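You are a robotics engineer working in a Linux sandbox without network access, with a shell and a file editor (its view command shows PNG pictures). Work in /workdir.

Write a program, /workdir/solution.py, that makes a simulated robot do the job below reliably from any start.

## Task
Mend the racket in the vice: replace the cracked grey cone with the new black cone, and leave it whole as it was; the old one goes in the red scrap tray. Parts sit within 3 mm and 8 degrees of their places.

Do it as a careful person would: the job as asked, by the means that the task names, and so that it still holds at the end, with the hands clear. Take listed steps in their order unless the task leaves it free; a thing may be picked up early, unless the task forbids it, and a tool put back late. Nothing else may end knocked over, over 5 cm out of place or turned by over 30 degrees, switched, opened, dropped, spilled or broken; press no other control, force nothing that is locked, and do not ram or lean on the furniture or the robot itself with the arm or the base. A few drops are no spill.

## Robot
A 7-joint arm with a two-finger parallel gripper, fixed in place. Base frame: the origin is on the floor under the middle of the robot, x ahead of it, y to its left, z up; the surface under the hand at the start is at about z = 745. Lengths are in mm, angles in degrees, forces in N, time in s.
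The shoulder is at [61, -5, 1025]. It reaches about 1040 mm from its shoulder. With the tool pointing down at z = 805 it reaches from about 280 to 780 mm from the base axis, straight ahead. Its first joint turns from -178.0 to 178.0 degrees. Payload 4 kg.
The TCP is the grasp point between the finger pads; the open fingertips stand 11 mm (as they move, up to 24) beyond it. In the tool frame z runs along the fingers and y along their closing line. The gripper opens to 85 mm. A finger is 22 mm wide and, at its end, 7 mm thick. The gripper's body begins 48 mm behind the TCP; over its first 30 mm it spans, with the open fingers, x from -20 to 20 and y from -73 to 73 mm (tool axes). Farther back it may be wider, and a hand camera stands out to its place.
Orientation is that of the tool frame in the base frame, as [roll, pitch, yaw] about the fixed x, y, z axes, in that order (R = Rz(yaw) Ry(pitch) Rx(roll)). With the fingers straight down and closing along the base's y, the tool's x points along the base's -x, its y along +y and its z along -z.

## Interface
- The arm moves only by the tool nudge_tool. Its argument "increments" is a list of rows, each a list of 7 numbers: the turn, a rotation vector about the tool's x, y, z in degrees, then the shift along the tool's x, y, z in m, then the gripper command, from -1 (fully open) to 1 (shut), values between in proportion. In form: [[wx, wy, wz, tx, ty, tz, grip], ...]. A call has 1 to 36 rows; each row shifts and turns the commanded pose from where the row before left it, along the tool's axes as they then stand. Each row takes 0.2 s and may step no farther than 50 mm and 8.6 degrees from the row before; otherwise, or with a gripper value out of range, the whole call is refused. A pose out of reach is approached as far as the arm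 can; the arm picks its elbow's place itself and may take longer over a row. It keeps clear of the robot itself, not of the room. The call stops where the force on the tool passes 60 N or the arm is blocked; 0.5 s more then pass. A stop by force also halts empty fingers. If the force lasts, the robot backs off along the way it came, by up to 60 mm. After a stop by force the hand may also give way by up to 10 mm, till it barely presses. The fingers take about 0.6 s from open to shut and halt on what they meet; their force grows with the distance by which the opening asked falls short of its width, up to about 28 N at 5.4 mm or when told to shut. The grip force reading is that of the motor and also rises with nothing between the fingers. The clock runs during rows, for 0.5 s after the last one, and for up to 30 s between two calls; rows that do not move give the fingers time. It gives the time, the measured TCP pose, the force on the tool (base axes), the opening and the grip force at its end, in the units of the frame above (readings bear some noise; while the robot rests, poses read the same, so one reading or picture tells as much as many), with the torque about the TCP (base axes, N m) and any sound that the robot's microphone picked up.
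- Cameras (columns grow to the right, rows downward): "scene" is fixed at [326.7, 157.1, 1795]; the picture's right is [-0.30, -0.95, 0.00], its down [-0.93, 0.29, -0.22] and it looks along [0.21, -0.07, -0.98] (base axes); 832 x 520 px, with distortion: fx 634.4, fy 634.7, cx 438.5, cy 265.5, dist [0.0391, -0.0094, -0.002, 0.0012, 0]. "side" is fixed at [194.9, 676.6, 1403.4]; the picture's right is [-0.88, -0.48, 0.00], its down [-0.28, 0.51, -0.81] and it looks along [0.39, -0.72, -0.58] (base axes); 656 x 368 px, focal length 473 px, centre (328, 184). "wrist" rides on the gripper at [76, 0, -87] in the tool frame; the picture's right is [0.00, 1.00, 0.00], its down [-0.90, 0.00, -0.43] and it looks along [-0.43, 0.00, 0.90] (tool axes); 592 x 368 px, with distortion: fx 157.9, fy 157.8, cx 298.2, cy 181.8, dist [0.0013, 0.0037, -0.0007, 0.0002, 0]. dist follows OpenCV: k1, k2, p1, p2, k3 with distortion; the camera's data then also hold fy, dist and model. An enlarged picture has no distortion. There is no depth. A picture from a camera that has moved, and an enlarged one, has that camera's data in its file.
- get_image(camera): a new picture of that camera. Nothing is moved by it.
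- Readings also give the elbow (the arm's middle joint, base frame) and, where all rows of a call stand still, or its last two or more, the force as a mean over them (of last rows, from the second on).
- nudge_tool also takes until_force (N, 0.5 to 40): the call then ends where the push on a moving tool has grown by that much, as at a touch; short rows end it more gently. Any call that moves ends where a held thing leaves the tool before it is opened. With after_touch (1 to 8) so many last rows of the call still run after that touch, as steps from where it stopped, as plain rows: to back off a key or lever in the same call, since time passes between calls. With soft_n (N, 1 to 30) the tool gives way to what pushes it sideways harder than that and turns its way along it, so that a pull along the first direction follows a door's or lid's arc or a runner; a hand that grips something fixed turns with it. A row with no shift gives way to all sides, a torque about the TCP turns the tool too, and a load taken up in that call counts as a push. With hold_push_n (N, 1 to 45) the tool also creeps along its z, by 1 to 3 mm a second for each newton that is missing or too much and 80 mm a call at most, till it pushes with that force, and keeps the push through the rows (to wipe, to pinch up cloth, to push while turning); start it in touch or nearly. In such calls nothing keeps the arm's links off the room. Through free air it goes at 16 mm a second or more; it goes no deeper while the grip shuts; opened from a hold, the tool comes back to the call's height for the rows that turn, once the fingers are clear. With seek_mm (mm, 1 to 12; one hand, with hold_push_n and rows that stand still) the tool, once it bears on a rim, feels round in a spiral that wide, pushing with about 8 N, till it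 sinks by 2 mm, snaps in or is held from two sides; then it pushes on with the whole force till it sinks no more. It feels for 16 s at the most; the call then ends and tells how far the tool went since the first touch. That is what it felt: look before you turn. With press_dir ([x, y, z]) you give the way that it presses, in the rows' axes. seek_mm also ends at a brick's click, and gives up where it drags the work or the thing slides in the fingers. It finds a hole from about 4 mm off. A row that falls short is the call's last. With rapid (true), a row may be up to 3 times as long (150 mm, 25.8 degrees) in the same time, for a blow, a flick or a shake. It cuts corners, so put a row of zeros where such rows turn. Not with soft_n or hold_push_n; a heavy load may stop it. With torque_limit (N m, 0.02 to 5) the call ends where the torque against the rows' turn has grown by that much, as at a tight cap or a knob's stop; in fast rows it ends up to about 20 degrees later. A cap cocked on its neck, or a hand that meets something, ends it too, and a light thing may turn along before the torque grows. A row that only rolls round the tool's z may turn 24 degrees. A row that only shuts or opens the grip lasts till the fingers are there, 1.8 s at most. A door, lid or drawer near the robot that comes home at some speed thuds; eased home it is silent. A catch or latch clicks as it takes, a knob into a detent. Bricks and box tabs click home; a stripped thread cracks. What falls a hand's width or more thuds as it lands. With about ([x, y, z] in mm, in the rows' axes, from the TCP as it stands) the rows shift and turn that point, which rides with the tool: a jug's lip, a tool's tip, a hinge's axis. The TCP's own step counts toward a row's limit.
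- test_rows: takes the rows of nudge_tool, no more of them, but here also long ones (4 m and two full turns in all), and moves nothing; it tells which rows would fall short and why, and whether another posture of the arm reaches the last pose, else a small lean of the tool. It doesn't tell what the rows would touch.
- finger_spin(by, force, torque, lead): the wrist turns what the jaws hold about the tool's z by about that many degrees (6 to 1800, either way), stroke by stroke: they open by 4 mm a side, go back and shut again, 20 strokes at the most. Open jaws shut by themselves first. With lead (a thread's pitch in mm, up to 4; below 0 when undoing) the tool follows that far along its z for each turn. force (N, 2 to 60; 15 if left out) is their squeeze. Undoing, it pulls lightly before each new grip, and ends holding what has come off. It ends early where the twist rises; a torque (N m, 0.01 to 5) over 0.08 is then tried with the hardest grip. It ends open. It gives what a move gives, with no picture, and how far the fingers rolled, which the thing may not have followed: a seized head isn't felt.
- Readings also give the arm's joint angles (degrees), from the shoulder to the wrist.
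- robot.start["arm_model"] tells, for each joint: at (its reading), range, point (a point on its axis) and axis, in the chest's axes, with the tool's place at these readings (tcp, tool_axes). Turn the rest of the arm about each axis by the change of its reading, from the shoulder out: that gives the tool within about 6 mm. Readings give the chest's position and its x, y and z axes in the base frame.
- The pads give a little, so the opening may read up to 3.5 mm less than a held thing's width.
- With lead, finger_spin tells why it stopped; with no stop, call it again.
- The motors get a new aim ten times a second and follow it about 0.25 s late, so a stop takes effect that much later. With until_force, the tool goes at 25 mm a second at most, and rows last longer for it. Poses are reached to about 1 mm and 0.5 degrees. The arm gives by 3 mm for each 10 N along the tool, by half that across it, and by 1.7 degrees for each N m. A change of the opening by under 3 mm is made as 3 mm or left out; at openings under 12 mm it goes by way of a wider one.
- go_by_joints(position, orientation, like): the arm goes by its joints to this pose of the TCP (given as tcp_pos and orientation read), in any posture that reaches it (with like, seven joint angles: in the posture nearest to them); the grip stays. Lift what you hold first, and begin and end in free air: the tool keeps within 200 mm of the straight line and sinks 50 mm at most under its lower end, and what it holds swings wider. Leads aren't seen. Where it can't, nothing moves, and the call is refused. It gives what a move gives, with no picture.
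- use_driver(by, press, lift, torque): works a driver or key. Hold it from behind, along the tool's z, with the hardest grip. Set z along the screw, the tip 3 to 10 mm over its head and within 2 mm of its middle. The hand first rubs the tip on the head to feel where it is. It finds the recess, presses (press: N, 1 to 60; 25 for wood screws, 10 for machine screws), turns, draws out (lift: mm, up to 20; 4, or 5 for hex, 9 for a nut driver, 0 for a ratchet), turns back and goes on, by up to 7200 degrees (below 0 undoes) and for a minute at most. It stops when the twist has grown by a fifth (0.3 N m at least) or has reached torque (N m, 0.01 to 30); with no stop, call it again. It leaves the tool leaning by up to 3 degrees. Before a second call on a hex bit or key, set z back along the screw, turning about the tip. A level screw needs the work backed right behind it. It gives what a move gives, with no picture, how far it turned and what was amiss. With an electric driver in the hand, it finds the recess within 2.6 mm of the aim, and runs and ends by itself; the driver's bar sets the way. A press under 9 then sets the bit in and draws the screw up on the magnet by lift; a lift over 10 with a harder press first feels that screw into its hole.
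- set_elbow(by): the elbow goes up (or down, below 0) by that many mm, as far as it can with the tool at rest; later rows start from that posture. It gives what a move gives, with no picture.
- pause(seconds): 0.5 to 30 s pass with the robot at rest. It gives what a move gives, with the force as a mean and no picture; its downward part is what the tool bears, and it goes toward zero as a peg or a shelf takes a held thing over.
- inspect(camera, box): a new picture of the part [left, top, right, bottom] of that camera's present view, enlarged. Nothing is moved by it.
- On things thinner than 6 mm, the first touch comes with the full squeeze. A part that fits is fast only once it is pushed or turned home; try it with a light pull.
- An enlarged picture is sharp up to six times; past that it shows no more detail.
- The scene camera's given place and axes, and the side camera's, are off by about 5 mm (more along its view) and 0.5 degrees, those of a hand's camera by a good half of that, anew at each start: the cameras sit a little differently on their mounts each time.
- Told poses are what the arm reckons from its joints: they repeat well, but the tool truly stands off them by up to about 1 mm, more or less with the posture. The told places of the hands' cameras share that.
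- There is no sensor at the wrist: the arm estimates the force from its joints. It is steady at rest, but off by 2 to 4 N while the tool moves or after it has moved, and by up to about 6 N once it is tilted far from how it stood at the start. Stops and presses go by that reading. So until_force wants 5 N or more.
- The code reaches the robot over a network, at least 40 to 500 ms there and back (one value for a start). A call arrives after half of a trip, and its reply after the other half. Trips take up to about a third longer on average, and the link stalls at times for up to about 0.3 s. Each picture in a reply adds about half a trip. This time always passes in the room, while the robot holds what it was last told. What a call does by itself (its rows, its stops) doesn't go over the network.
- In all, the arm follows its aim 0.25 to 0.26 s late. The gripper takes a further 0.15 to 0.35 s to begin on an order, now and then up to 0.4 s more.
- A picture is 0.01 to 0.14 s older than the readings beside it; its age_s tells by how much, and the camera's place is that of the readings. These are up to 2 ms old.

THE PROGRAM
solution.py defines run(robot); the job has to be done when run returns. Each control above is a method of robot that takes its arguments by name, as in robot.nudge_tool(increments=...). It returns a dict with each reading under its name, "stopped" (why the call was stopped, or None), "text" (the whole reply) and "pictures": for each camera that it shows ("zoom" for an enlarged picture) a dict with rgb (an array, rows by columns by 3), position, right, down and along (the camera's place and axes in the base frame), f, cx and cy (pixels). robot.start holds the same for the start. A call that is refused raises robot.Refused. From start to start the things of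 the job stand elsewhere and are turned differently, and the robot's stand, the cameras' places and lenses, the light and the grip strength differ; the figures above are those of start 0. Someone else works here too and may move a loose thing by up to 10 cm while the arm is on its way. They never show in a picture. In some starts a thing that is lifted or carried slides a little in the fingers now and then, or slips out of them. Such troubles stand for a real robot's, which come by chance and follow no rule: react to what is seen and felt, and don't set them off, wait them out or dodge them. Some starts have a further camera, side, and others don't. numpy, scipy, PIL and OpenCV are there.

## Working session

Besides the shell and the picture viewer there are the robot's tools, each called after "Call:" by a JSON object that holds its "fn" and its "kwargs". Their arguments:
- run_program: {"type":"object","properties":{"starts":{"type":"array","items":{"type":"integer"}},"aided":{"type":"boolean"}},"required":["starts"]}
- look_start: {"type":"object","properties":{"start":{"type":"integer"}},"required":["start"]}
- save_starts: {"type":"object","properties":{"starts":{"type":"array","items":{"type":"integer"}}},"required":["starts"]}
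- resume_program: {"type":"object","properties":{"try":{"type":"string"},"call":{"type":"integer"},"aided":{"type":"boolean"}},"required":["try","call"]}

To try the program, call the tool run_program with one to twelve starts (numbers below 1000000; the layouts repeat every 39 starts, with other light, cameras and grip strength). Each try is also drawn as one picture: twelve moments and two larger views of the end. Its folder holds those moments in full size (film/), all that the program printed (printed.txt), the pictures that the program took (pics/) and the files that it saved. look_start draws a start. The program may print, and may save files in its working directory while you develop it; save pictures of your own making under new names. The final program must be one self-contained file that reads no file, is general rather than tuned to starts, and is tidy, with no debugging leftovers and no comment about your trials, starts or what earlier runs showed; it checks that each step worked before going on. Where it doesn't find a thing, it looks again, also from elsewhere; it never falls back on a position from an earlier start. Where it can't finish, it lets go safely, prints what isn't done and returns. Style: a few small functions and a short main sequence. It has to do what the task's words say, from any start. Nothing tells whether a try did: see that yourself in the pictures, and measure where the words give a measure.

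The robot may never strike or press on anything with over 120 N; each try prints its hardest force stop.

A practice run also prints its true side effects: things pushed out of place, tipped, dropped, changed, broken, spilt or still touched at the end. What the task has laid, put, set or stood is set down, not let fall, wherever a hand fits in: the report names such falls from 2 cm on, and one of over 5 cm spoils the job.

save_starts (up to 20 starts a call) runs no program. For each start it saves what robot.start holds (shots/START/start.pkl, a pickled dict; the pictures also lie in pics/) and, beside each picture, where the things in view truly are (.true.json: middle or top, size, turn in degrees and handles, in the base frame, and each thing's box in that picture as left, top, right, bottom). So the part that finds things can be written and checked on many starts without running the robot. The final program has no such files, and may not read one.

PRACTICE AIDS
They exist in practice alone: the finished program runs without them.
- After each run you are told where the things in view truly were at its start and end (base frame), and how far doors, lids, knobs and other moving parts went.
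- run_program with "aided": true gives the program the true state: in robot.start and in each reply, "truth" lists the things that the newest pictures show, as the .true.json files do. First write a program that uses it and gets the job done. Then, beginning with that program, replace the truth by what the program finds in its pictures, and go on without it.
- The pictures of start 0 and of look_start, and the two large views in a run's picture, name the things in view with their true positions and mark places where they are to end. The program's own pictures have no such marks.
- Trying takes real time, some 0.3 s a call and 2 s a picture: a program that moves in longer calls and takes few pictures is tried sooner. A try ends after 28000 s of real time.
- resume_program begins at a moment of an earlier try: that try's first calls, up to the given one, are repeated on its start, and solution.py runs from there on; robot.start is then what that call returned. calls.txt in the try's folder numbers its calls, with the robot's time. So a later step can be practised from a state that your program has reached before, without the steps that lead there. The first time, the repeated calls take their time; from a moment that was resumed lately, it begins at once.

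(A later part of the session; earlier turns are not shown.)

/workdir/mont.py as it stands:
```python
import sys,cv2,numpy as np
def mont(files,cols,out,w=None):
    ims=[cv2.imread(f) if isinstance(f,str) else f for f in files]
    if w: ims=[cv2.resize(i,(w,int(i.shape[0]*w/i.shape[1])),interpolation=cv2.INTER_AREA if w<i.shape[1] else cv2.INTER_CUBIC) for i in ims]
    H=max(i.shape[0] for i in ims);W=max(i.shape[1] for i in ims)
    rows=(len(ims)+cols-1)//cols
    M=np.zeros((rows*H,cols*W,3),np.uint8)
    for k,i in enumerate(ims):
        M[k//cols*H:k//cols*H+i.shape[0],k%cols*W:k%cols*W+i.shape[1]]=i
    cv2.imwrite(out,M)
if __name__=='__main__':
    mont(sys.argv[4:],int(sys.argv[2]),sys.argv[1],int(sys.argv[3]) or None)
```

View /workdir/v/a.png

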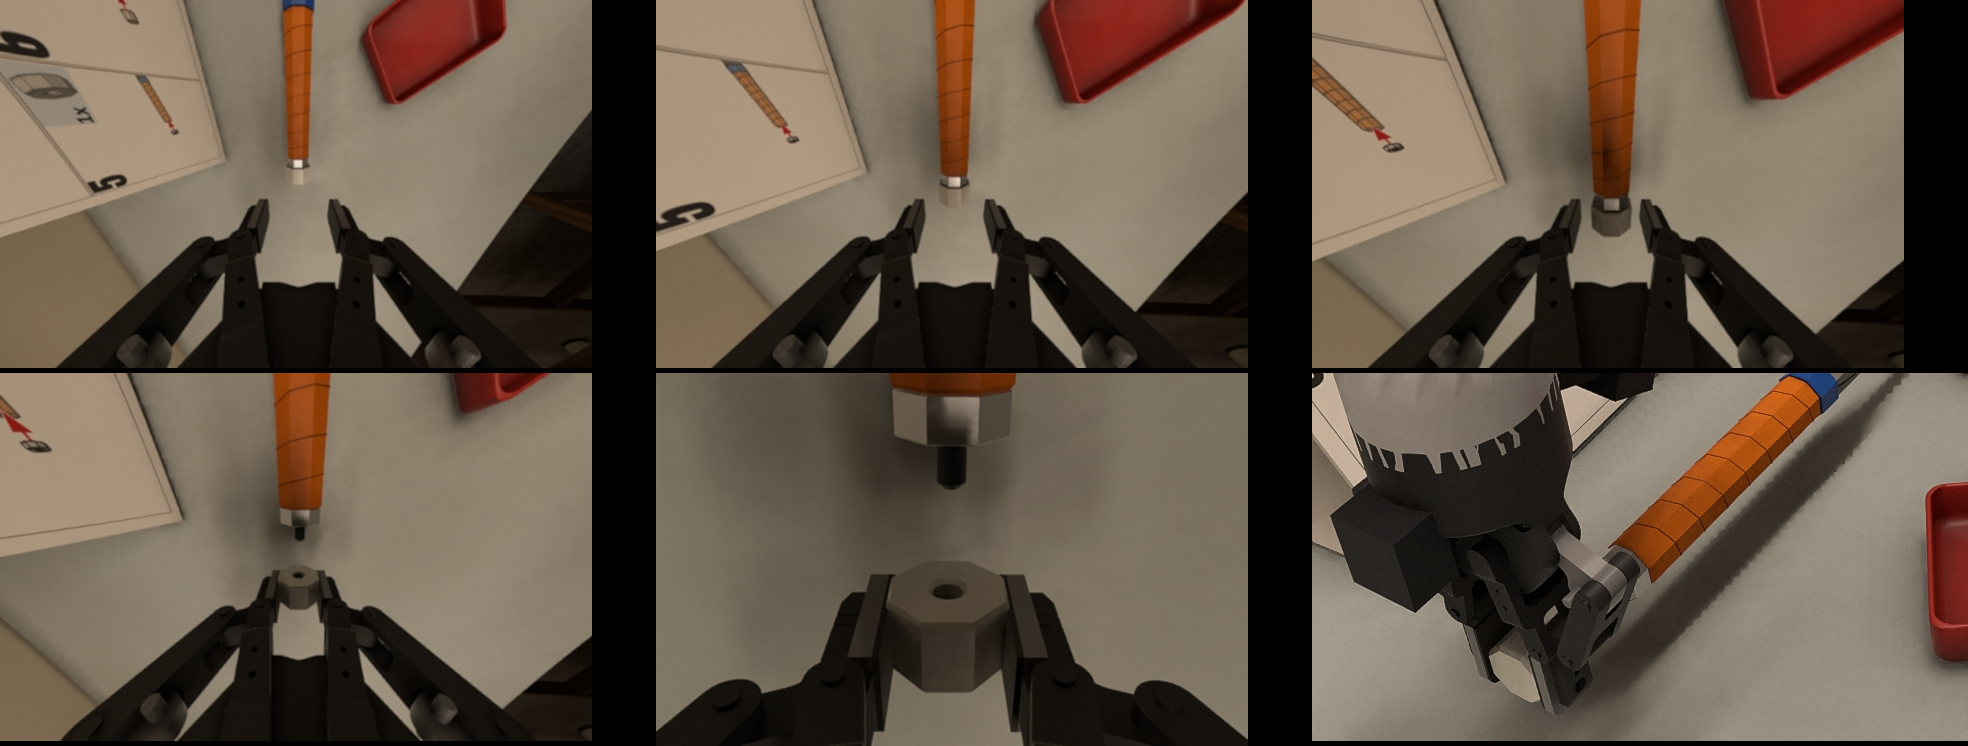

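```bash
cd /workdir; cat > lib1.py <<'E'
import numpy as np, cv2, pickle, time
from scipy.spatial.transform import Rotation as Rot
np.set_printoptions(precision=1,suppress=True,linewidth=200)
def frame(heading,tilt=15): return Rot.from_euler('ZXY',[heading-180,180,-tilt],degrees=True).as_matrix()
def unit(h): return np.array([np.cos(np.radians(h)),np.sin(np.radians(h)),0])
UP=np.array([0,0,1.])
class Arm:
    def __init__(s,robot):
        s.r=robot; s.st=robot.start; s.g=-1.0; s.n=0; s.sync(); s.T={}
        s.upd(robot.start)
    def upd(s,r):
        t=r.get('truth') or []
        for x in t:
            if 'centre' in x: s.T[x['name']]=x
    def sync(s): s.cp,s.cR=s.p,s.R
    @property
    def p(s): return np.array(s.st['tcp_pos'],float)
    @property
    def R(s): return Rot.from_euler('xyz',s.st['orientation'],degrees=True).as_matrix()
    def log(s,tag):
        t=s.st
        ex=[l for l in t['text'].split('\n') if not l.startswith(('clock','tcp_pos','orient','wrist_f','ft_t','opening','gripper_f','joint','elbow','chest','mean f'))]
        print(f"{tag:10s} t={t['clock']:.0f} p={s.p} e={s.p-s.cp} {np.degrees(Rot.from_matrix(s.R@s.cR.T).as_rotvec())} F={t['wrist_force']} op={t['opening']} gf={t['gripper_force']}", t['stopped'] or '', ex or '')
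    def move(s,p=None,R=None,step=30,turn=8,tag='move',still=0,**kw):
        p0,R0=s.cp,s.cR
        p=p0 if p is None else np.array(p,float); R=R0 if R is None else R
        rv=Rot.from_matrix(R0.T@R).as_rotvec()
        n=int(max(1,np.ceil(np.linalg.norm(p-p0)/step),np.ceil(np.degrees(np.linalg.norm(rv))/turn)))
        rows=[];Rk=R0
        for k in range(n):
            rows.append([*np.degrees(rv/n),*(Rk.T@(p-p0)/n/1000),s.g]); Rk=Rk@Rot.from_rotvec(rv/n).as_matrix()
        rows+=[[0]*6+[s.g]]*still
        rows=[[float(x) for x in r] for r in rows]
        for i in range(0,len(rows),36):
            s.st=s.r.nudge_tool(increments=rows[i:i+36],**kw)
            if s.st['stopped']: break
        s.cp,s.cR=p,R
        s.log(tag)
        if s.st['stopped']: s.sync()
    def grip(s,mm):
        s.g=float(np.clip(1-2*mm/85,-1,1))
        s.st=s.r.nudge_tool(increments=[[0]*6+[s.g]]*2); s.log('grip%g'%mm)
    def joints(s,p,R):
        e=Rot.from_matrix(R).as_euler('xyz',degrees=True)
        j1=np.degrees(np.arctan2(p[1],p[0]-60))
        s.st=s.r.go_by_joints(position=[float(x) for x in p],orientation=[float(x) for x in e],like=[float(j1),35,0,75,0,70,float(e[2]-j1)])
        s.cp,s.cR=np.array(p,float),R; s.log('joints'); print(s.st['joint angles'])
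    def shot(s,name,cam='wrist',at=None,zoom=3):
        if at is not None:
            c=s.R.T@(np.array(at)-s.p)-[76,0,-87]
            u=296+158*c[1]/(c@[-.43,0,.9]); v=184+158*(c@[-.9,0,-.43])/(c@[-.43,0,.9])
            w,h=296/zoom,184/zoom
            u=np.clip(u,w,592-w); v=np.clip(v,h,368-h)
            r=s.r.inspect(camera=cam,box=[int(u-w),int(v-h),int(u+w),int(v+h)])
        else: r=s.r.get_image(camera=cam)
        p=list(r['pictures'].values())[0]
        s.n+=1; name='%02d_%s'%(s.n,name)
        cv2.imwrite(name+'.png',p['rgb'][...,::-1])
        pickle.dump(dict(pic={k:v for k,v in p.items() if k!='rgb'},p=s.p,R=s.R,truth=r.get('truth'),opening=s.st['opening']),open(name+'.pkl','wb'))
        s.upd(r)
        return r
E
cat > main1.py <<'E'
NAMES=dict(cap='white butt cap',ring='balance ring',handle='orange racket handle',collar='blue collar',old='cracked grey cone',new='new black cone')
LEN=dict(cap=22,ring=10,handle=130,collar=14,old=45,new=45)
WID=dict(cap=30,ring=24,handle=25,collar=27,old=25,new=25)
HOLD=dict(cap=13,ring=14,handle=32,collar=14,old=34,new=34)   # from the front face to the grip point
D=15
def run(robot):
    a=Arm(robot); R=frame(90); u=unit(90)
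    def C(n): return np.array(a.T[NAMES[n]]['centre'])
    def tcp(front,n,R=R,u=u): return front+u*HOLD[n]-R[:,2]*D
    def rel(n,tag):
        a.shot(tag+'_'+n,at=a.p+a.R[:,2]*D+a.R[:,0]*(HOLD[n]-5))
        print('   rel',n,C(n)-u*LEN[n]/2+u*HOLD[n]-(a.p+a.R[:,2]*D),a.T[NAMES[n]]['yaw'],a.T[NAMES[n]]['tilt'])
    cone=C('old'); cone[2]=804.5
    seat=dict(old=cone-u*22.5); seat['new']=seat['old']; seat['collar']=seat['old']+45*u; seat['handle']=seat['collar']+14*u; seat['ring']=seat['handle']+130.5*u; seat['cap']=seat['ring']+10*u
    tip=seat['cap']+14*u
    a.joints(tip+[-100,0,170],R)
    a.shot('survey'); a.shot('scene','scene')
    spots={}
    for k,n in enumerate(['cap','ring','handle','collar','old']):
        spots[n]=np.array([tip[0]-230+(k%3)*70,tip[1]+100+(k//3)*-70,745+WID[n]/2])
    for n in ['cap','ring','handle','collar','old']:
        print('== off',n)
        g=tcp(seat[n],n)
        a.g=1-2*48/85
        a.move(g+UP*60,R); a.shot('above_'+n,at=seat[n]+u*HOLD[n])
        a.move(g,R,step=15); a.grip(0)
        if n=='cap': a.move(g+u*10,step=1,still=2)
        a.move(tcp(tip+u*10,n),step=10,still=2)
        rel(n,'off')
        s=tcp(spots[n],n)
        a.move(a.cp+UP*20); a.move([s[0],s[1],a.cp[2]]); a.move(s+UP*8); rel(n,'low')
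        a.move(s-UP*2,step=2,until_force=6); a.sync(); a.grip(48); a.move(a.cp+UP*70)
        a.shot('laid_'+n,at=spots[n]+u*10); print('   laid',C(n)-spots[n]-u*LEN[n]/2,a.T[NAMES[n]])
    for n in ['new','collar','handle','ring','cap']:
        print('== on',n)
        h=90
        if n=='new': h=a.T[NAMES[n]]['yaw']
        Rn=frame(h); un=unit(h)
        c=C(n); c[2]=745+WID[n]/2
        g=tcp(c-un*LEN[n]/2,n,Rn,un)
        a.move([g[0],g[1],a.cp[2]],Rn); a.move(g+UP*70); a.shot('pick_'+n,at=c)
        print('   at',C(n)-c)
        a.move(g,step=15); a.grip(0); a.move(a.cp+UP*80); 
        e=tcp(tip+u*10,n)
        a.move([e[0],e[1]+15,a.cp[2]],R); a.move(e+u*15); a.move(e); rel(n,'before')
        a.move(tcp(tip-u*8,n),step=3,until_force=8,tag='enter')
        a.move(tcp(seat[n]+u*6,n),step=8,still=2,tag='slide')
        a.move(tcp(seat[n]-u*4,n),step=2,until_force=8 if n!='cap' else 30,tag='seat'); a.sync()
        a.grip(48); a.move(a.cp+UP*60); a.shot('on_'+n,at=seat[n]+u*10); print('   on',C(n)-seat[n]-u*LEN[n]/2)
E
cat lib1.py main1.py > solution.py
```

```text
(no output)
```

Call:
{"fn": "run_program", "kwargs": {"starts": [0], "aided": true}}

```text
start 0: the program ran to its end; ended at 241 s after 154 calls; force stops 0; side effects: none; picture: runs/006_start0/film.png
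truly, at the start (base frame, mm): new black cone middle [477.0, 45.0, 758.0], turned 100.0 degrees; blue collar middle [646.0, 162.0, 804.0], turned -90.0 degrees; orange racket handle middle [646.0, 235.0, 804.0], turned 90.0 degrees; balance ring middle [646.0, 305.0, 804.0], turned -90.0 degrees; white butt cap middle [646.0, 321.0, 805.0], turned -90.0 degrees; cracked grey cone middle [646.0, 133.0, 804.0], turned -90.0 degrees; red scrap tray top [499.0, 171.0, 749.0], turned 34.0 degrees; red scrap tray middle [499.0, 171.0, 759.0], turned 34.0 degrees
truly, at the end (base frame, mm): new black cone middle [646.0, 133.0, 804.0], turned 0.0 degrees; blue collar middle [646.0, 162.0, 804.0], turned 0.0 degrees; orange racket handle middle [646.0, 234.0, 805.0], turned -180.0 degrees; balance ring middle [646.0, 305.0, 804.0], turned -180.0 degrees; white butt cap middle [646.0, 322.0, 805.0], turned -179.0 degrees; cracked grey cone middle [486.0, 374.0, 758.0], turned 90.0 degrees; red scrap tray top [499.0, 171.0, 749.0], turned 34.0 degrees; red scrap tray middle [499.0, 171.0, 759.0], turned 34.0 degrees; handle leaflet middle [870.0, 118.0, 878.0], turned -87.0 degrees
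0.5, 1.8, 0.0] op=24.0 gf=27.9  
move       t=207 p=[646.4 355.9 850.9] e=[ 0.4 -3.2 -0.6] [-0.2  0.4  0.1] F=[0.8, 0.7, 0.2] op=24.0 gf=27.6  
move       t=208 p=[647.  356.1 818.4] e=[ 1.  -3.  -0.6] [-0.2  0.2  0.1] F=[0.4, 0.6, 2.0] op=24.0 gf=27.6  
move       t=209 p=[646.  341.7 819.1] e=[ 0.  -2.4  0.1] [-0.2  0.2  0.1] F=[-0.1, 1.3, 0.8] op=24.0 gf=27.6  
   rel ring [0.1 1.5 1.4] 82.0 87
enter      t=211 p=[646.1 323.1 818.5] e=[ 0.1 -3.  -0.5] [-0.3  0.3  0.1] F=[-1.3, 2.7, -0.2] op=24.0 gf=27.7  
slide      t=213 p=[646.1 314.  818.5] e=[ 0.1 -2.1 -0.5] [-0.2  0.3  0.1] F=[-2.2, 2.5, -1.7] op=24.0 gf=28.1  
seat       t=214 p=[645.9 308.1 818.4] e=[-0.1  2.  -0.6] [-0.   0.2  0.3] F=[-0.3, 7.3, -2.6] op=24.0 gf=28.0  
grip48     t=216 p=[646.  308.3 818.4] e=[0.1 0.2 0. ] [0.  0.  0.1] F=[-1.4, 1.1, 0.8] op=48.1 gf=0.0  
move       t=218 p=[646.4 303.5 878.6] e=[ 0.5 -4.6  0.2] [-0.1  0.  -0.4] F=[0.4, 0.7, 0.7] op=48.1 gf=0.1  
   on [-0.   0.  -0.5]
== on cap
move       t=221 p=[416.2 430.7 878.6] e=[ 1.2 -3.4  0.2] [-0.2  0.  -0.4] F=[1.4, 0.8, 0.6] op=48.1 gf=0.0  
move       t=222 p=[416.6 431.2 845. ] e=[ 1.6 -2.9  0.5] [-0.1  0.  -0.3] F=[0.1, 0.6, 0.6] op=48.1 gf=0.0  
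   at [0. 0. 0.]
move       t=224 p=[416.4 430.8 774.8] e=[ 1.4 -3.3  0.3] [-0.2  0.  -0.3] F=[-0.2, 0.8, 1.0] op=48.1 gf=0.1  
grip0      t=226 p=[416.6 430.7 774.6] e=[ 1.6 -3.4  0.1] [-0.2  0.  -0.4] F=[-0.5, 0.4, 1.0] op=30.5 gf=28.4  
move       t=227 p=[416.1 431.1 855.1] e=[ 1.1 -3.   0.6] [-0.2  0.  -0.3] F=[-0.4, 1.4, 0.8] op=30.5 gf=27.9  
move       t=229 p=[647.7 353.4 855.8] e=[ 1.7 -4.7  1.3] [-0.1  0.1 -0.4] F=[0.1, 0.5, 0.3] op=30.5 gf=27.2  
move       t=231 p=[647.  353.1 819.2] e=[ 1.  -5.   0.2] [-0.1  0.  -0.4] F=[0.9, 0.1, 0.3] op=30.5 gf=27.5  
move       t=232 p=[646.9 338.3 819.9] e=[ 0.9 -4.8  0.9] [-0.2  0.  -0.3] F=[0.6, 0.1, 1.2] op=30.5 gf=28.2  
   rel cap [0.1 2.9 0.6] -1.0 90
enter      t=234 p=[646.6 320.6 820.1] e=[ 0.6 -4.5  1.1] [-0.1  0.1 -0.4] F=[-0.9, 0.3, -1.0] op=30.5 gf=27.8  
slide      t=235 p=[646.7 320.2 820.1] e=[ 0.7 -4.9  1.1] [-0.2  0.1 -0.4] F=[-1.9, -0.1, -1.1] op=30.5 gf=27.6  
seat       t=237 p=[646.1 316.8 820. ] e=[0.1 1.7 1. ] [ 0.3 -0.  -0.1] F=[0.0, 8.3, -2.0] op=30.5 gf=27.6  
grip48     t=240 p=[646.3 317.1 819.9] e=[ 0.2  0.3 -0.1] [0. 0. 0.] F=[0.6, 0.0, 0.7] op=48.3 gf=0.0  
move       t=241 p=[646.7 311.1 879.8] e=[ 0.6 -5.7 -0.2] [-0.5  0.  -0.1] F=[0.2, -0.7, 0.0] op=48.3 gf=0.1  
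   on [-0.   1.   0.5]
```

```bash
cd /workdir/runs/006_start0; cut -c1-150 printed.txt | sed -n '1,38p;85,108p'; grep -n -E "rel|laid|  on|heard|enter|seat" printed.txt | cut -c1-160
```

```text
joints     t=3 p=[546.1 324.4 973.8] e=[ 0.1  0.4 -0.7] [-0.  -0.2 -0.1] F=[-0.2, 1.1, -0.8] op=85.3 gf=0.1  
[24.8, 35.4, -3.3, 72.3, -12.4, 65.6, -112.9]
== off cap
move       t=6 p=[645.9 319.3 879.3] e=[-0.1  0.2  0.3] [-0.1  0.  -0.1] F=[0.3, 0.6, 0.4] op=48.1 gf=0.1  
move       t=8 p=[645.3 319.5 819.3] e=[-0.7  0.4  0.3] [-0.1  0.  -0.1] F=[-0.1, 1.4, 1.1] op=48.1 gf=0.0  
grip0      t=11 p=[645.8 319.2 819.7] e=[-0.2  0.1  0.7] [-0.1  0.  -0.1] F=[-0.7, 1.0, 2.9] op=30.0 gf=27.7  
move       t=14 p=[645.7 329.9 818. ] e=[-0.3  0.8 -1. ] [ 0.  -0.  -0.1] F=[0.8, 1.6, 1.9] op=30.0 gf=28.0  ['heard: pop']
move       t=16 p=[646.5 343.8 818.5] e=[ 0.5  0.7 -0.5] [-0.1  0.  -0.2] F=[0.0, -0.2, 0.6] op=30.0 gf=27.9  
   rel cap [-0.5 -0.7 -0. ] 147.0 90
move       t=17 p=[645.6 343.5 837.6] e=[-0.4  0.4 -1.4] [-0.1  0.1 -0.1] F=[0.1, 0.4, 0.3] op=30.0 gf=27.4  
move       t=20 p=[415.7 433.4 838.7] e=[-0.3  0.3 -0.3] [-0.1 -0.1 -0.2] F=[0.6, -0.1, 0.7] op=30.0 gf=28.0  
move       t=21 p=[415.7 433.9 782.8] e=[-0.3  0.8  0.3] [-0.   0.  -0.2] F=[0.6, 0.5, 0.4] op=30.0 gf=28.5  
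   rel cap [-0.7  0.2 -1.3] 147.0 90
move       t=23 p=[415.5 434.1 775. ] e=[-0.5  1.   2.5] [-0.1  0.  -0.1] F=[0.4, -0.1, 1.0] op=30.0 gf=28.2 stopped in row 5: the force on the tool c
grip48     t=25 p=[415.5 434.1 775. ] e=[0. 0. 0.] [0. 0. 0.] F=[0.4, 0.1, 0.5] op=48.3 gf=0.1  
move       t=26 p=[415.4 433.6 845.2] e=[-0.1 -0.5  0.2] [ 0.1 -0.1 -0. ] F=[-0.4, 0.5, 0.7] op=48.3 gf=0.1  
   laid [-1.  1.  0.] {'name': 'white butt cap', 'centre': [415.0, 436.0, 760.0], 'size': [30.0, 30.0, 22.0], 'yaw': -90.0, 'tilt': 90, 'foot_top_z': 
== off ring
move       t=29 p=[645.5 310.6 877.9] e=[-0.5  0.5 -1.1] [-0.1  0.2 -0. ] F=[0.1, 1.6, 0.1] op=48.3 gf=0.0  
move       t=31 p=[646.1 310.6 819.1] e=[0.1 0.5 0.1] [-0.  -0.  -0.2] F=[-0.4, 0.8, 0.7] op=48.3 gf=0.1  
grip0      t=33 p=[645.7 310.4 818.3] e=[-0.3  0.3 -0.7] [-0.1  0.  -0.2] F=[-0.5, 0.9, 0.4] op=24.0 gf=27.9  
move       t=35 p=[645.9 344.2 818.5] e=[-0.1  0.1 -0.5] [-0.1  0.  -0.2] F=[-0.9, 1.0, 0.9] op=24.0 gf=27.7  
   rel ring [ 0.1 -0.1  1. ] -180.0 90
move       t=36 p=[646.3 344.4 838.1] e=[ 0.3  0.3 -0.9] [-0.1  0.  -0.1] F=[-0.3, 1.0, 0.1] op=24.0 gf=27.9  
move       t=38 p=[485.5 433.7 838.9] e=[-0.5 -0.4 -0.1] [-0.1  0.  -0.2] F=[0.2, 0.4, 0.2] op=24.0 gf=28.1  
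move       t=40 p=[486.1 434.1 778.8] e=[ 0.1 -0.  -0.7] [ 0.   0.1 -0.2] F=[0.2, 0.1, 0.4] op=24.0 gf=27.8  
   rel ring [-0.1  0.   0.7] -180.0 90
move       t=42 p=[485.7 434.3 770.7] e=[-0.3  0.2  1.2] [-0.1  0.  -0.1] F=[0.4, 0.0, 2.8] op=24.0 gf=28.2  
grip48     t=43 p=[485.6 434.6 769.8] e=[-0.1  0.3 -0.9] [0. 0. 0.] F=[0.3, 0.5, 0.8] op=48.1 gf=0.0  
move       t=44 p=[485.4 433.6 839.3] e=[-0.3 -0.7 -1.4] [0. 0. 0.] F=[-0.4, 0.1, 0.1] op=48.1 gf=0.0  
   laid [-0.  0.  0.] {'name': 'balance ring', 'centre': [486.0, 429.0, 757.0], 'size': [24.0, 24.0, 10.0], 'yaw': 178.0, 'tilt': 90, 'foot_top_z': [7
== off handle
move       t=48 p=[646.6 197.7 875.9] e=[ 0.6  0.1 -3.1] [0.4 0.  0.4] F=[-0.6, 0.1, 1.0] op=48.1 gf=0.0  
move       t=50 p=[647.2 197.6 816.4] e=[ 1.2 -0.  -2.6] [ 0.3 -0.1  0.2] F=[0.0, 1.2, 0.8] op=48.1 gf=0.1  
grip0      t=51 p=[646.5 197.6 817.1] e=[ 0.5 -0.  -1.9] [0.2 0.  0.2] F=[-1.1, 1.2, -0.2] op=24.8 gf=27.6  
move       t=56 p=[646.3 360.8 816.9] e=[ 0.3 -1.3 -2.1] [0.2 0.  0.2] F=[-0.5, 0.2, 1.6] op=24.8 gf=27.5  
   rel handle [-0.3  0.3  2.6] 3.0 90
move       t=57 p=[645.8 360.8 836.7] e=[-0.2 -1.3 -2.3] [0.2 0.  0.3] F=[0.0, 1.3, -0.4] op=24.8 gf=27.4  
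enter      t=129 p=[645.6 345.2 818.4] e=[-0.4 -0.9 -0.6] [-0.2  0.  -0. ] F=[2.2, 0.7, 0.3] op=25.1 gf=27.4  
slide      t=135 p=[645.4 146.8 818.5] e=[-0.6  0.2 -0.5] [-0.1 -0.1  0.1] F=[4.6, 2.4, -0.4] op=24.8 gf=27.1  
seat       t=137 p=[645.4 141.6 818.8] e=[-0.6  5.  -0.2] [ 0.1 -0.1  0.1] F=[5.3, 8.2, -0.4] op=24.8 gf=27.7  
grip48     t=139 p=[645.4 141.7 818.7] e=[ 0.   0.1 -0.1] [0. 0. 0.] F=[1.4, 1.7, 0.4] op=48.1 gf=0.0  
move       t=140 p=[644.4 136.3 879.2] e=[-1.  -5.3  0.4] [ 0.  -0.1 -0. ] F=[1.4, 0.6, 1.3] op=48.1 gf=0.1  
   on [-0.   0.  -0.5]
== on collar
move       t=143 p=[416.5 359.9 879.3] e=[ 0.5 -4.2  0.5] [-0.2  0.  -0.3] F=[0.2, 1.0, 1.1] op=48.1 gf=0.0  
move       t=144 p=[416.4 360.1 843.6] e=[ 0.4 -4.   0.6] [-0.1  0.1 -0.3] F=[-0.3, -0.4, 0.8] op=48.1 gf=0.0  
   at [ 0.   0.  -0.5]
move       t=147 p=[416.8 360.2 773.7] e=[ 0.8 -3.9  0.7] [-0.1  0.1 -0.3] F=[0.1, 0.5, 1.4] op=48.1 gf=0.1  
grip0      t=148 p=[416.6 360.1 774. ] e=[ 0.6 -4.   1. ] [-0.1  0.  -0.3] F=[0.0, 0.5, 1.4] op=26.7 gf=27.7  
move       t=150 p=[416.2 359.9 854.6] e=[ 0.2 -4.2  1.6] [-0.1  0.  -0.3] F=[-1.1, -0.2, 1.6] op=26.7 gf=27.2  
move       t=153 p=[646.3 354.  853.9] e=[ 0.3 -5.1  0.9] [-0.1  0.  -0.3] F=[-0.2, 0.3, 0.4] op=26.7 gf=27.8  
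move       t=154 p=[645.6 354.5 819.9] e=[-0.4 -4.6  0.9] [-0.1  0.1 -0.3] F=[-0.3, 0.1, 1.6] op=26.7 gf=27.8  
move       t=156 p=[645.6 339.4 818.1] e=[-0.4 -4.7 -0.9] [-0.1  0.1 -0.3] F=[-0.6, 0.2, 1.5] op=26.7 gf=28.1  
   rel collar [ 0.4  3.7 -0.6] -116.0 90
enter      t=158 p=[646.4 320.7 819.9] e=[ 0.4 -5.4  0.9] [-0.1  0.  -0.3] F=[0.2, 0.7, 2.8] op=26.7 gf=27.6  
slide      t=163 p=[645.4 164.9 819.9] e=[-0.6 -6.7  0.9] [-0.1  0.  -0.3] F=[1.4, 1.1, 4.2] op=26.7 gf=28.1  
seat       t=165 p=[645.5 161.1 820.1] e=[-0.5 -0.5  1.1] [ 0.2 -0.1  0.1] F=[3.3, 7.1, 3.7] op=26.7 gf=28.3  
grip48     t=168 p=[645.3 161.  821. ] e=[-0.2 -0.1  0.9] [-0.5  0.1 -0.6] F=[0.7, 0.3, 1.6] op=48.1 gf=0.1  
move       t=169 p=[645.4 156.  880.1] e=[-0.1 -5.1  0. ] [-0.6  0.1 -0.6] F=[-0.4, 0.7, -0.4] op=48.1 gf=0.0  
   on [-0.  -0.5 -0.5]
== on handle
7:move       t=14 p=[645.7 329.9 818. ] e=[-0.3  0.8 -1. ] [ 0.  -0.  -0.1] F=[0.8, 1.6, 1.9] op=30.0 gf=28.0  ['heard: pop']
9:   rel cap [-0.5 -0.7 -0. ] 147.0 90
13:   rel cap [-0.7  0.2 -1.3] 147.0 90
17:   laid [-1.  1.  0.] {'name': 'white butt cap', 'centre': [415.0, 436.0, 760.0], 'size': [30.0, 30.0, 22.0], 'yaw': -90.0, 'tilt': 90, 'foot_top_z': [745.0,
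23:   rel ring [ 0.1 -0.1  1. ] -180.0 90
27:   rel ring [-0.1  0.   0.7] -180.0 90
31:   laid [-0.  0.  0.] {'name': 'balance ring', 'centre': [486.0, 429.0, 757.0], 'size': [24.0, 24.0, 10.0], 'yaw': 178.0, 'tilt': 90, 'foot_top_z': [745.0, 7
37:   rel handle [-0.3  0.3  2.6] 3.0 90
41:   rel handle [-0.8 -0.3  1.4] 2.0 90
45:   laid [-0.  -1.  -0.5] {'name': 'orange racket handle', 'centre': [556.0, 488.0, 757.0], 'size': [25.0, 25.0, 130.0], 'yaw': 90.0, 'tilt': 90, 'foot_top_z'
51:   rel collar [0.4 0.5 2.8] -176.0 90
55:   rel collar [-0.1  0.5  2.7] -176.0 90
59:   laid [-0.   0.  -0.5] {'name': 'blue collar', 'centre': [416.0, 361.0, 758.0], 'size': [27.0, 27.0, 14.0], 'yaw': -22.0, 'tilt': 90, 'foot_top_z': [745.0,
65:   rel old [ 0.  -2.8  0.5] 6.0 90
69:   rel old [-0.9 -2.7 -0.1] 13.0 90
73:   laid [-0.  -2.5  0.5] {'name': 'cracked grey cone', 'centre': [486.0, 374.0, 758.0], 'size': [25.0, 25.0, 45.0], 'yaw': 90.0, 'tilt': 90, 'foot_top_z': [7
84:   rel new [ 0.2 -1.6  1.6] -3.0 90
85:enter      t=129 p=[645.6 345.2 818.4] e=[-0.4 -0.9 -0.6] [-0.2  0.  -0. ] F=[2.2, 0.7, 0.3] op=25.1 gf=27.4  
87:seat       t=137 p=[645.4 141.6 818.8] e=[-0.6  5.  -0.2] [ 0.1 -0.1  0.1] F=[5.3, 8.2, -0.4] op=24.8 gf=27.7  
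90:   on [-0.   0.  -0.5]
101:   rel collar [ 0.4  3.7 -0.6] -116.0 90
102:enter      t=158 p=[646.4 320.7 819.9] e=[ 0.4 -5.4  0.9] [-0.1  0.  -0.3] F=[0.2, 0.7, 2.8] op=26.7 gf=27.6  
104:seat       t=165 p=[645.5 161.1 820.1] e=[-0.5 -0.5  1.1] [ 0.2 -0.1  0.1] F=[3.3, 7.1, 3.7] op=26.7 gf=28.3  
107:   on [-0.  -0.5 -0.5]
118:   rel handle [-0.4  5.5  1.5] -8.0 90
119:enter      t=186 p=[646.5 338.4 818. ] e=[ 0.5 -5.7 -1. ] [-0.4  0.3 -0.4] F=[-1.2, 0.3, 0.7] op=25.1 gf=27.5  
121:seat       t=192 p=[645.9 192.2 818.7] e=[-0.1 -1.4 -0.3] [-0.2  0.2 -0.2] F=[1.0, 4.4, 0.2] op=25.1 gf=27.4  
124:   on [-0.  -0.5 -0.5]
135:   rel ring [0.1 1.5 1.4] 82.0 87
136:enter      t=211 p=[646.1 323.1 818.5] e=[ 0.1 -3.  -0.5] [-0.3  0.3  0.1] F=[-1.3, 2.7, -0.2] op=24.0 gf=27.7  
138:seat       t=214 p=[645.9 308.1 818.4] e=[-0.1  2.  -0.6] [-0.   0.2  0.3] F=[-0.3, 7.3, -2.6] op=24.0 gf=28.0  
141:   on [-0.   0.  -0.5]
152:   rel cap [0.1 2.9 0.6] -1.0 90
153:enter      t=234 p=[646.6 320.6 820.1] e=[ 0.6 -4.5  1.1] [-0.1  0.1 -0.4] F=[-0.9, 0.3, -1.0] op=30.5 gf=27.8  
155:seat       t=237 p=[646.1 316.8 820. ] e=[0.1 1.7 1. ] [ 0.3 -0.  -0.1] F=[0.0, 8.3, -2.0] op=30.5 gf=27.6  
158:   on [-0.   1.   0.5]
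```

```bash
cd /workdir/runs/006_start0; python3 ../../mont.py ../../v/a.png 4 480 *survey.png *_off_*.png *before_*.png *pick_*.png
```

```text
(no output)
```

View /workdir/v/a.png

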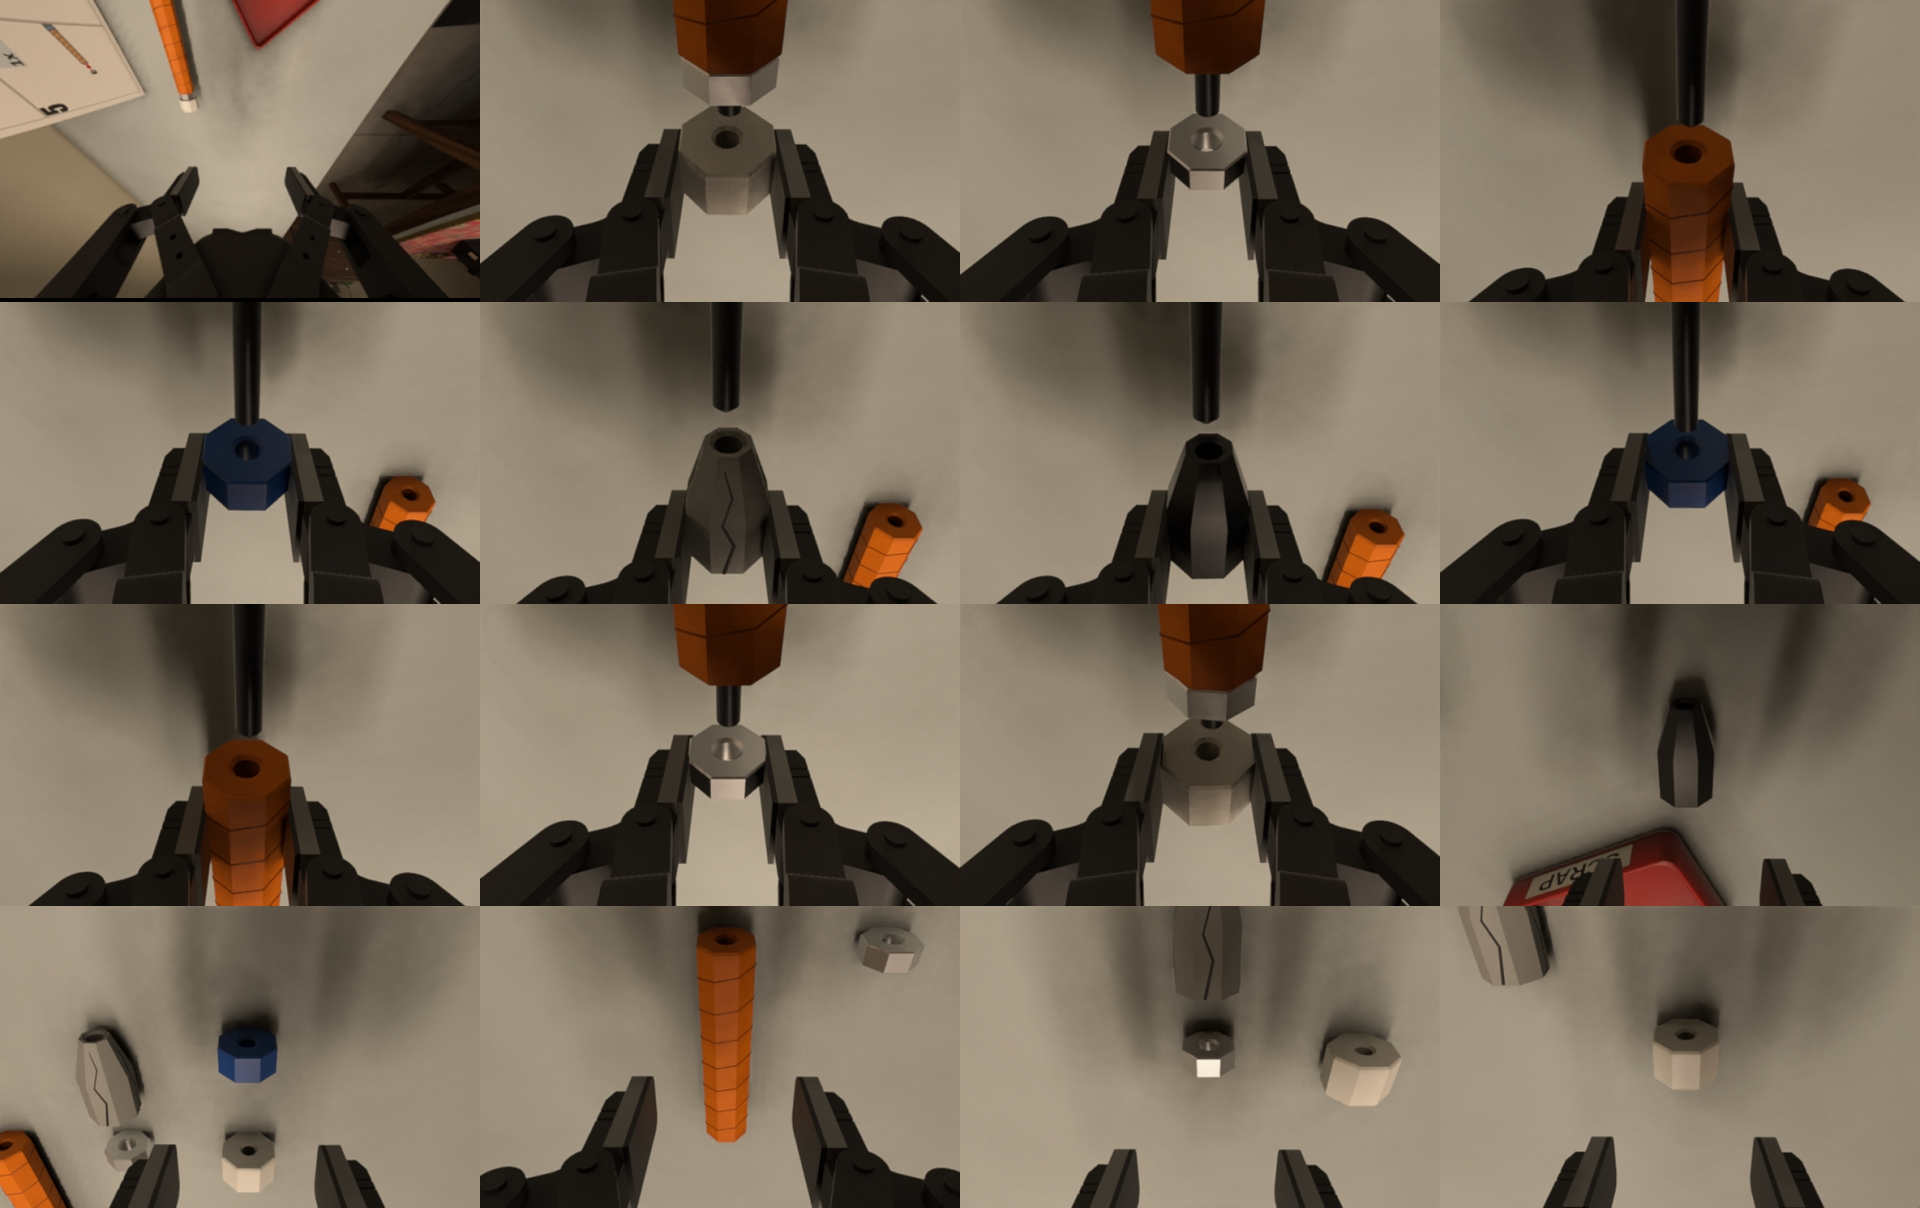

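```bash
cd /workdir; python3 - <<'E'
s=open('lib1.py').read()
s=s.replace("""        if s.st['stopped']: s.sync()
""","""        if s.st['stopped']: s.sync()
        elif np.linalg.norm(s.st['wrist_force'])<4:
            e=s.p-s.cp; k=1 if np.linalg.norm(e)>2 else .3
            s.cp=s.cp+k*e; s.cR=Rot.from_rotvec(k*Rot.from_matrix(s.R@s.cR.T).as_rotvec()).as_matrix()@s.cR
""")
open('lib1.py','w').write(s)
s=open('main1.py').read()
s=s.replace("a.move(tcp(seat[n]-u*4,n),step=2,until_force=8 if n!='cap' else 30,tag='seat'); a.sync()","a.move(tcp(seat[n]-u*(8 if n!='cap' else 25),n),step=2,until_force=8 if n!='cap' else 30,tag='seat')")
s=s.replace("a.move(s-UP*2,step=2,until_force=6); a.sync();","a.move(s-UP*1,step=2,until_force=6);")
s=s.replace("; a.shot('on_'+n,at=seat[n]+u*10); print('   on',C(n)-seat[n]-u*LEN[n]/2)","")
s=s.replace("a.move(g+UP*60,R); a.shot('above_'+n,at=seat[n]+u*HOLD[n])","a.move(g+UP*60,R)\n        if n in('cap','old'): a.shot('above_'+n,at=seat[n]+u*HOLD[n])")
s=s.replace("a.shot('laid_'+n,at=spots[n]+u*10); print('   laid',C(n)-spots[n]-u*LEN[n]/2,a.T[NAMES[n]])","a.shot('laid_'+n,at=spots[n]+u*10); print('   laid',C(n)-spots[n]-u*LEN[n]/2,a.T[NAMES[n]]['tilt'])")
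s=s.replace("    a.shot('survey'); a.shot('scene','scene')\n","    a.shot('survey'); a.shot('scene','scene')\n")
open('main1.py','w').write(s)
E
cat lib1.py main1.py > solution.py
```

```text
(no output)
```

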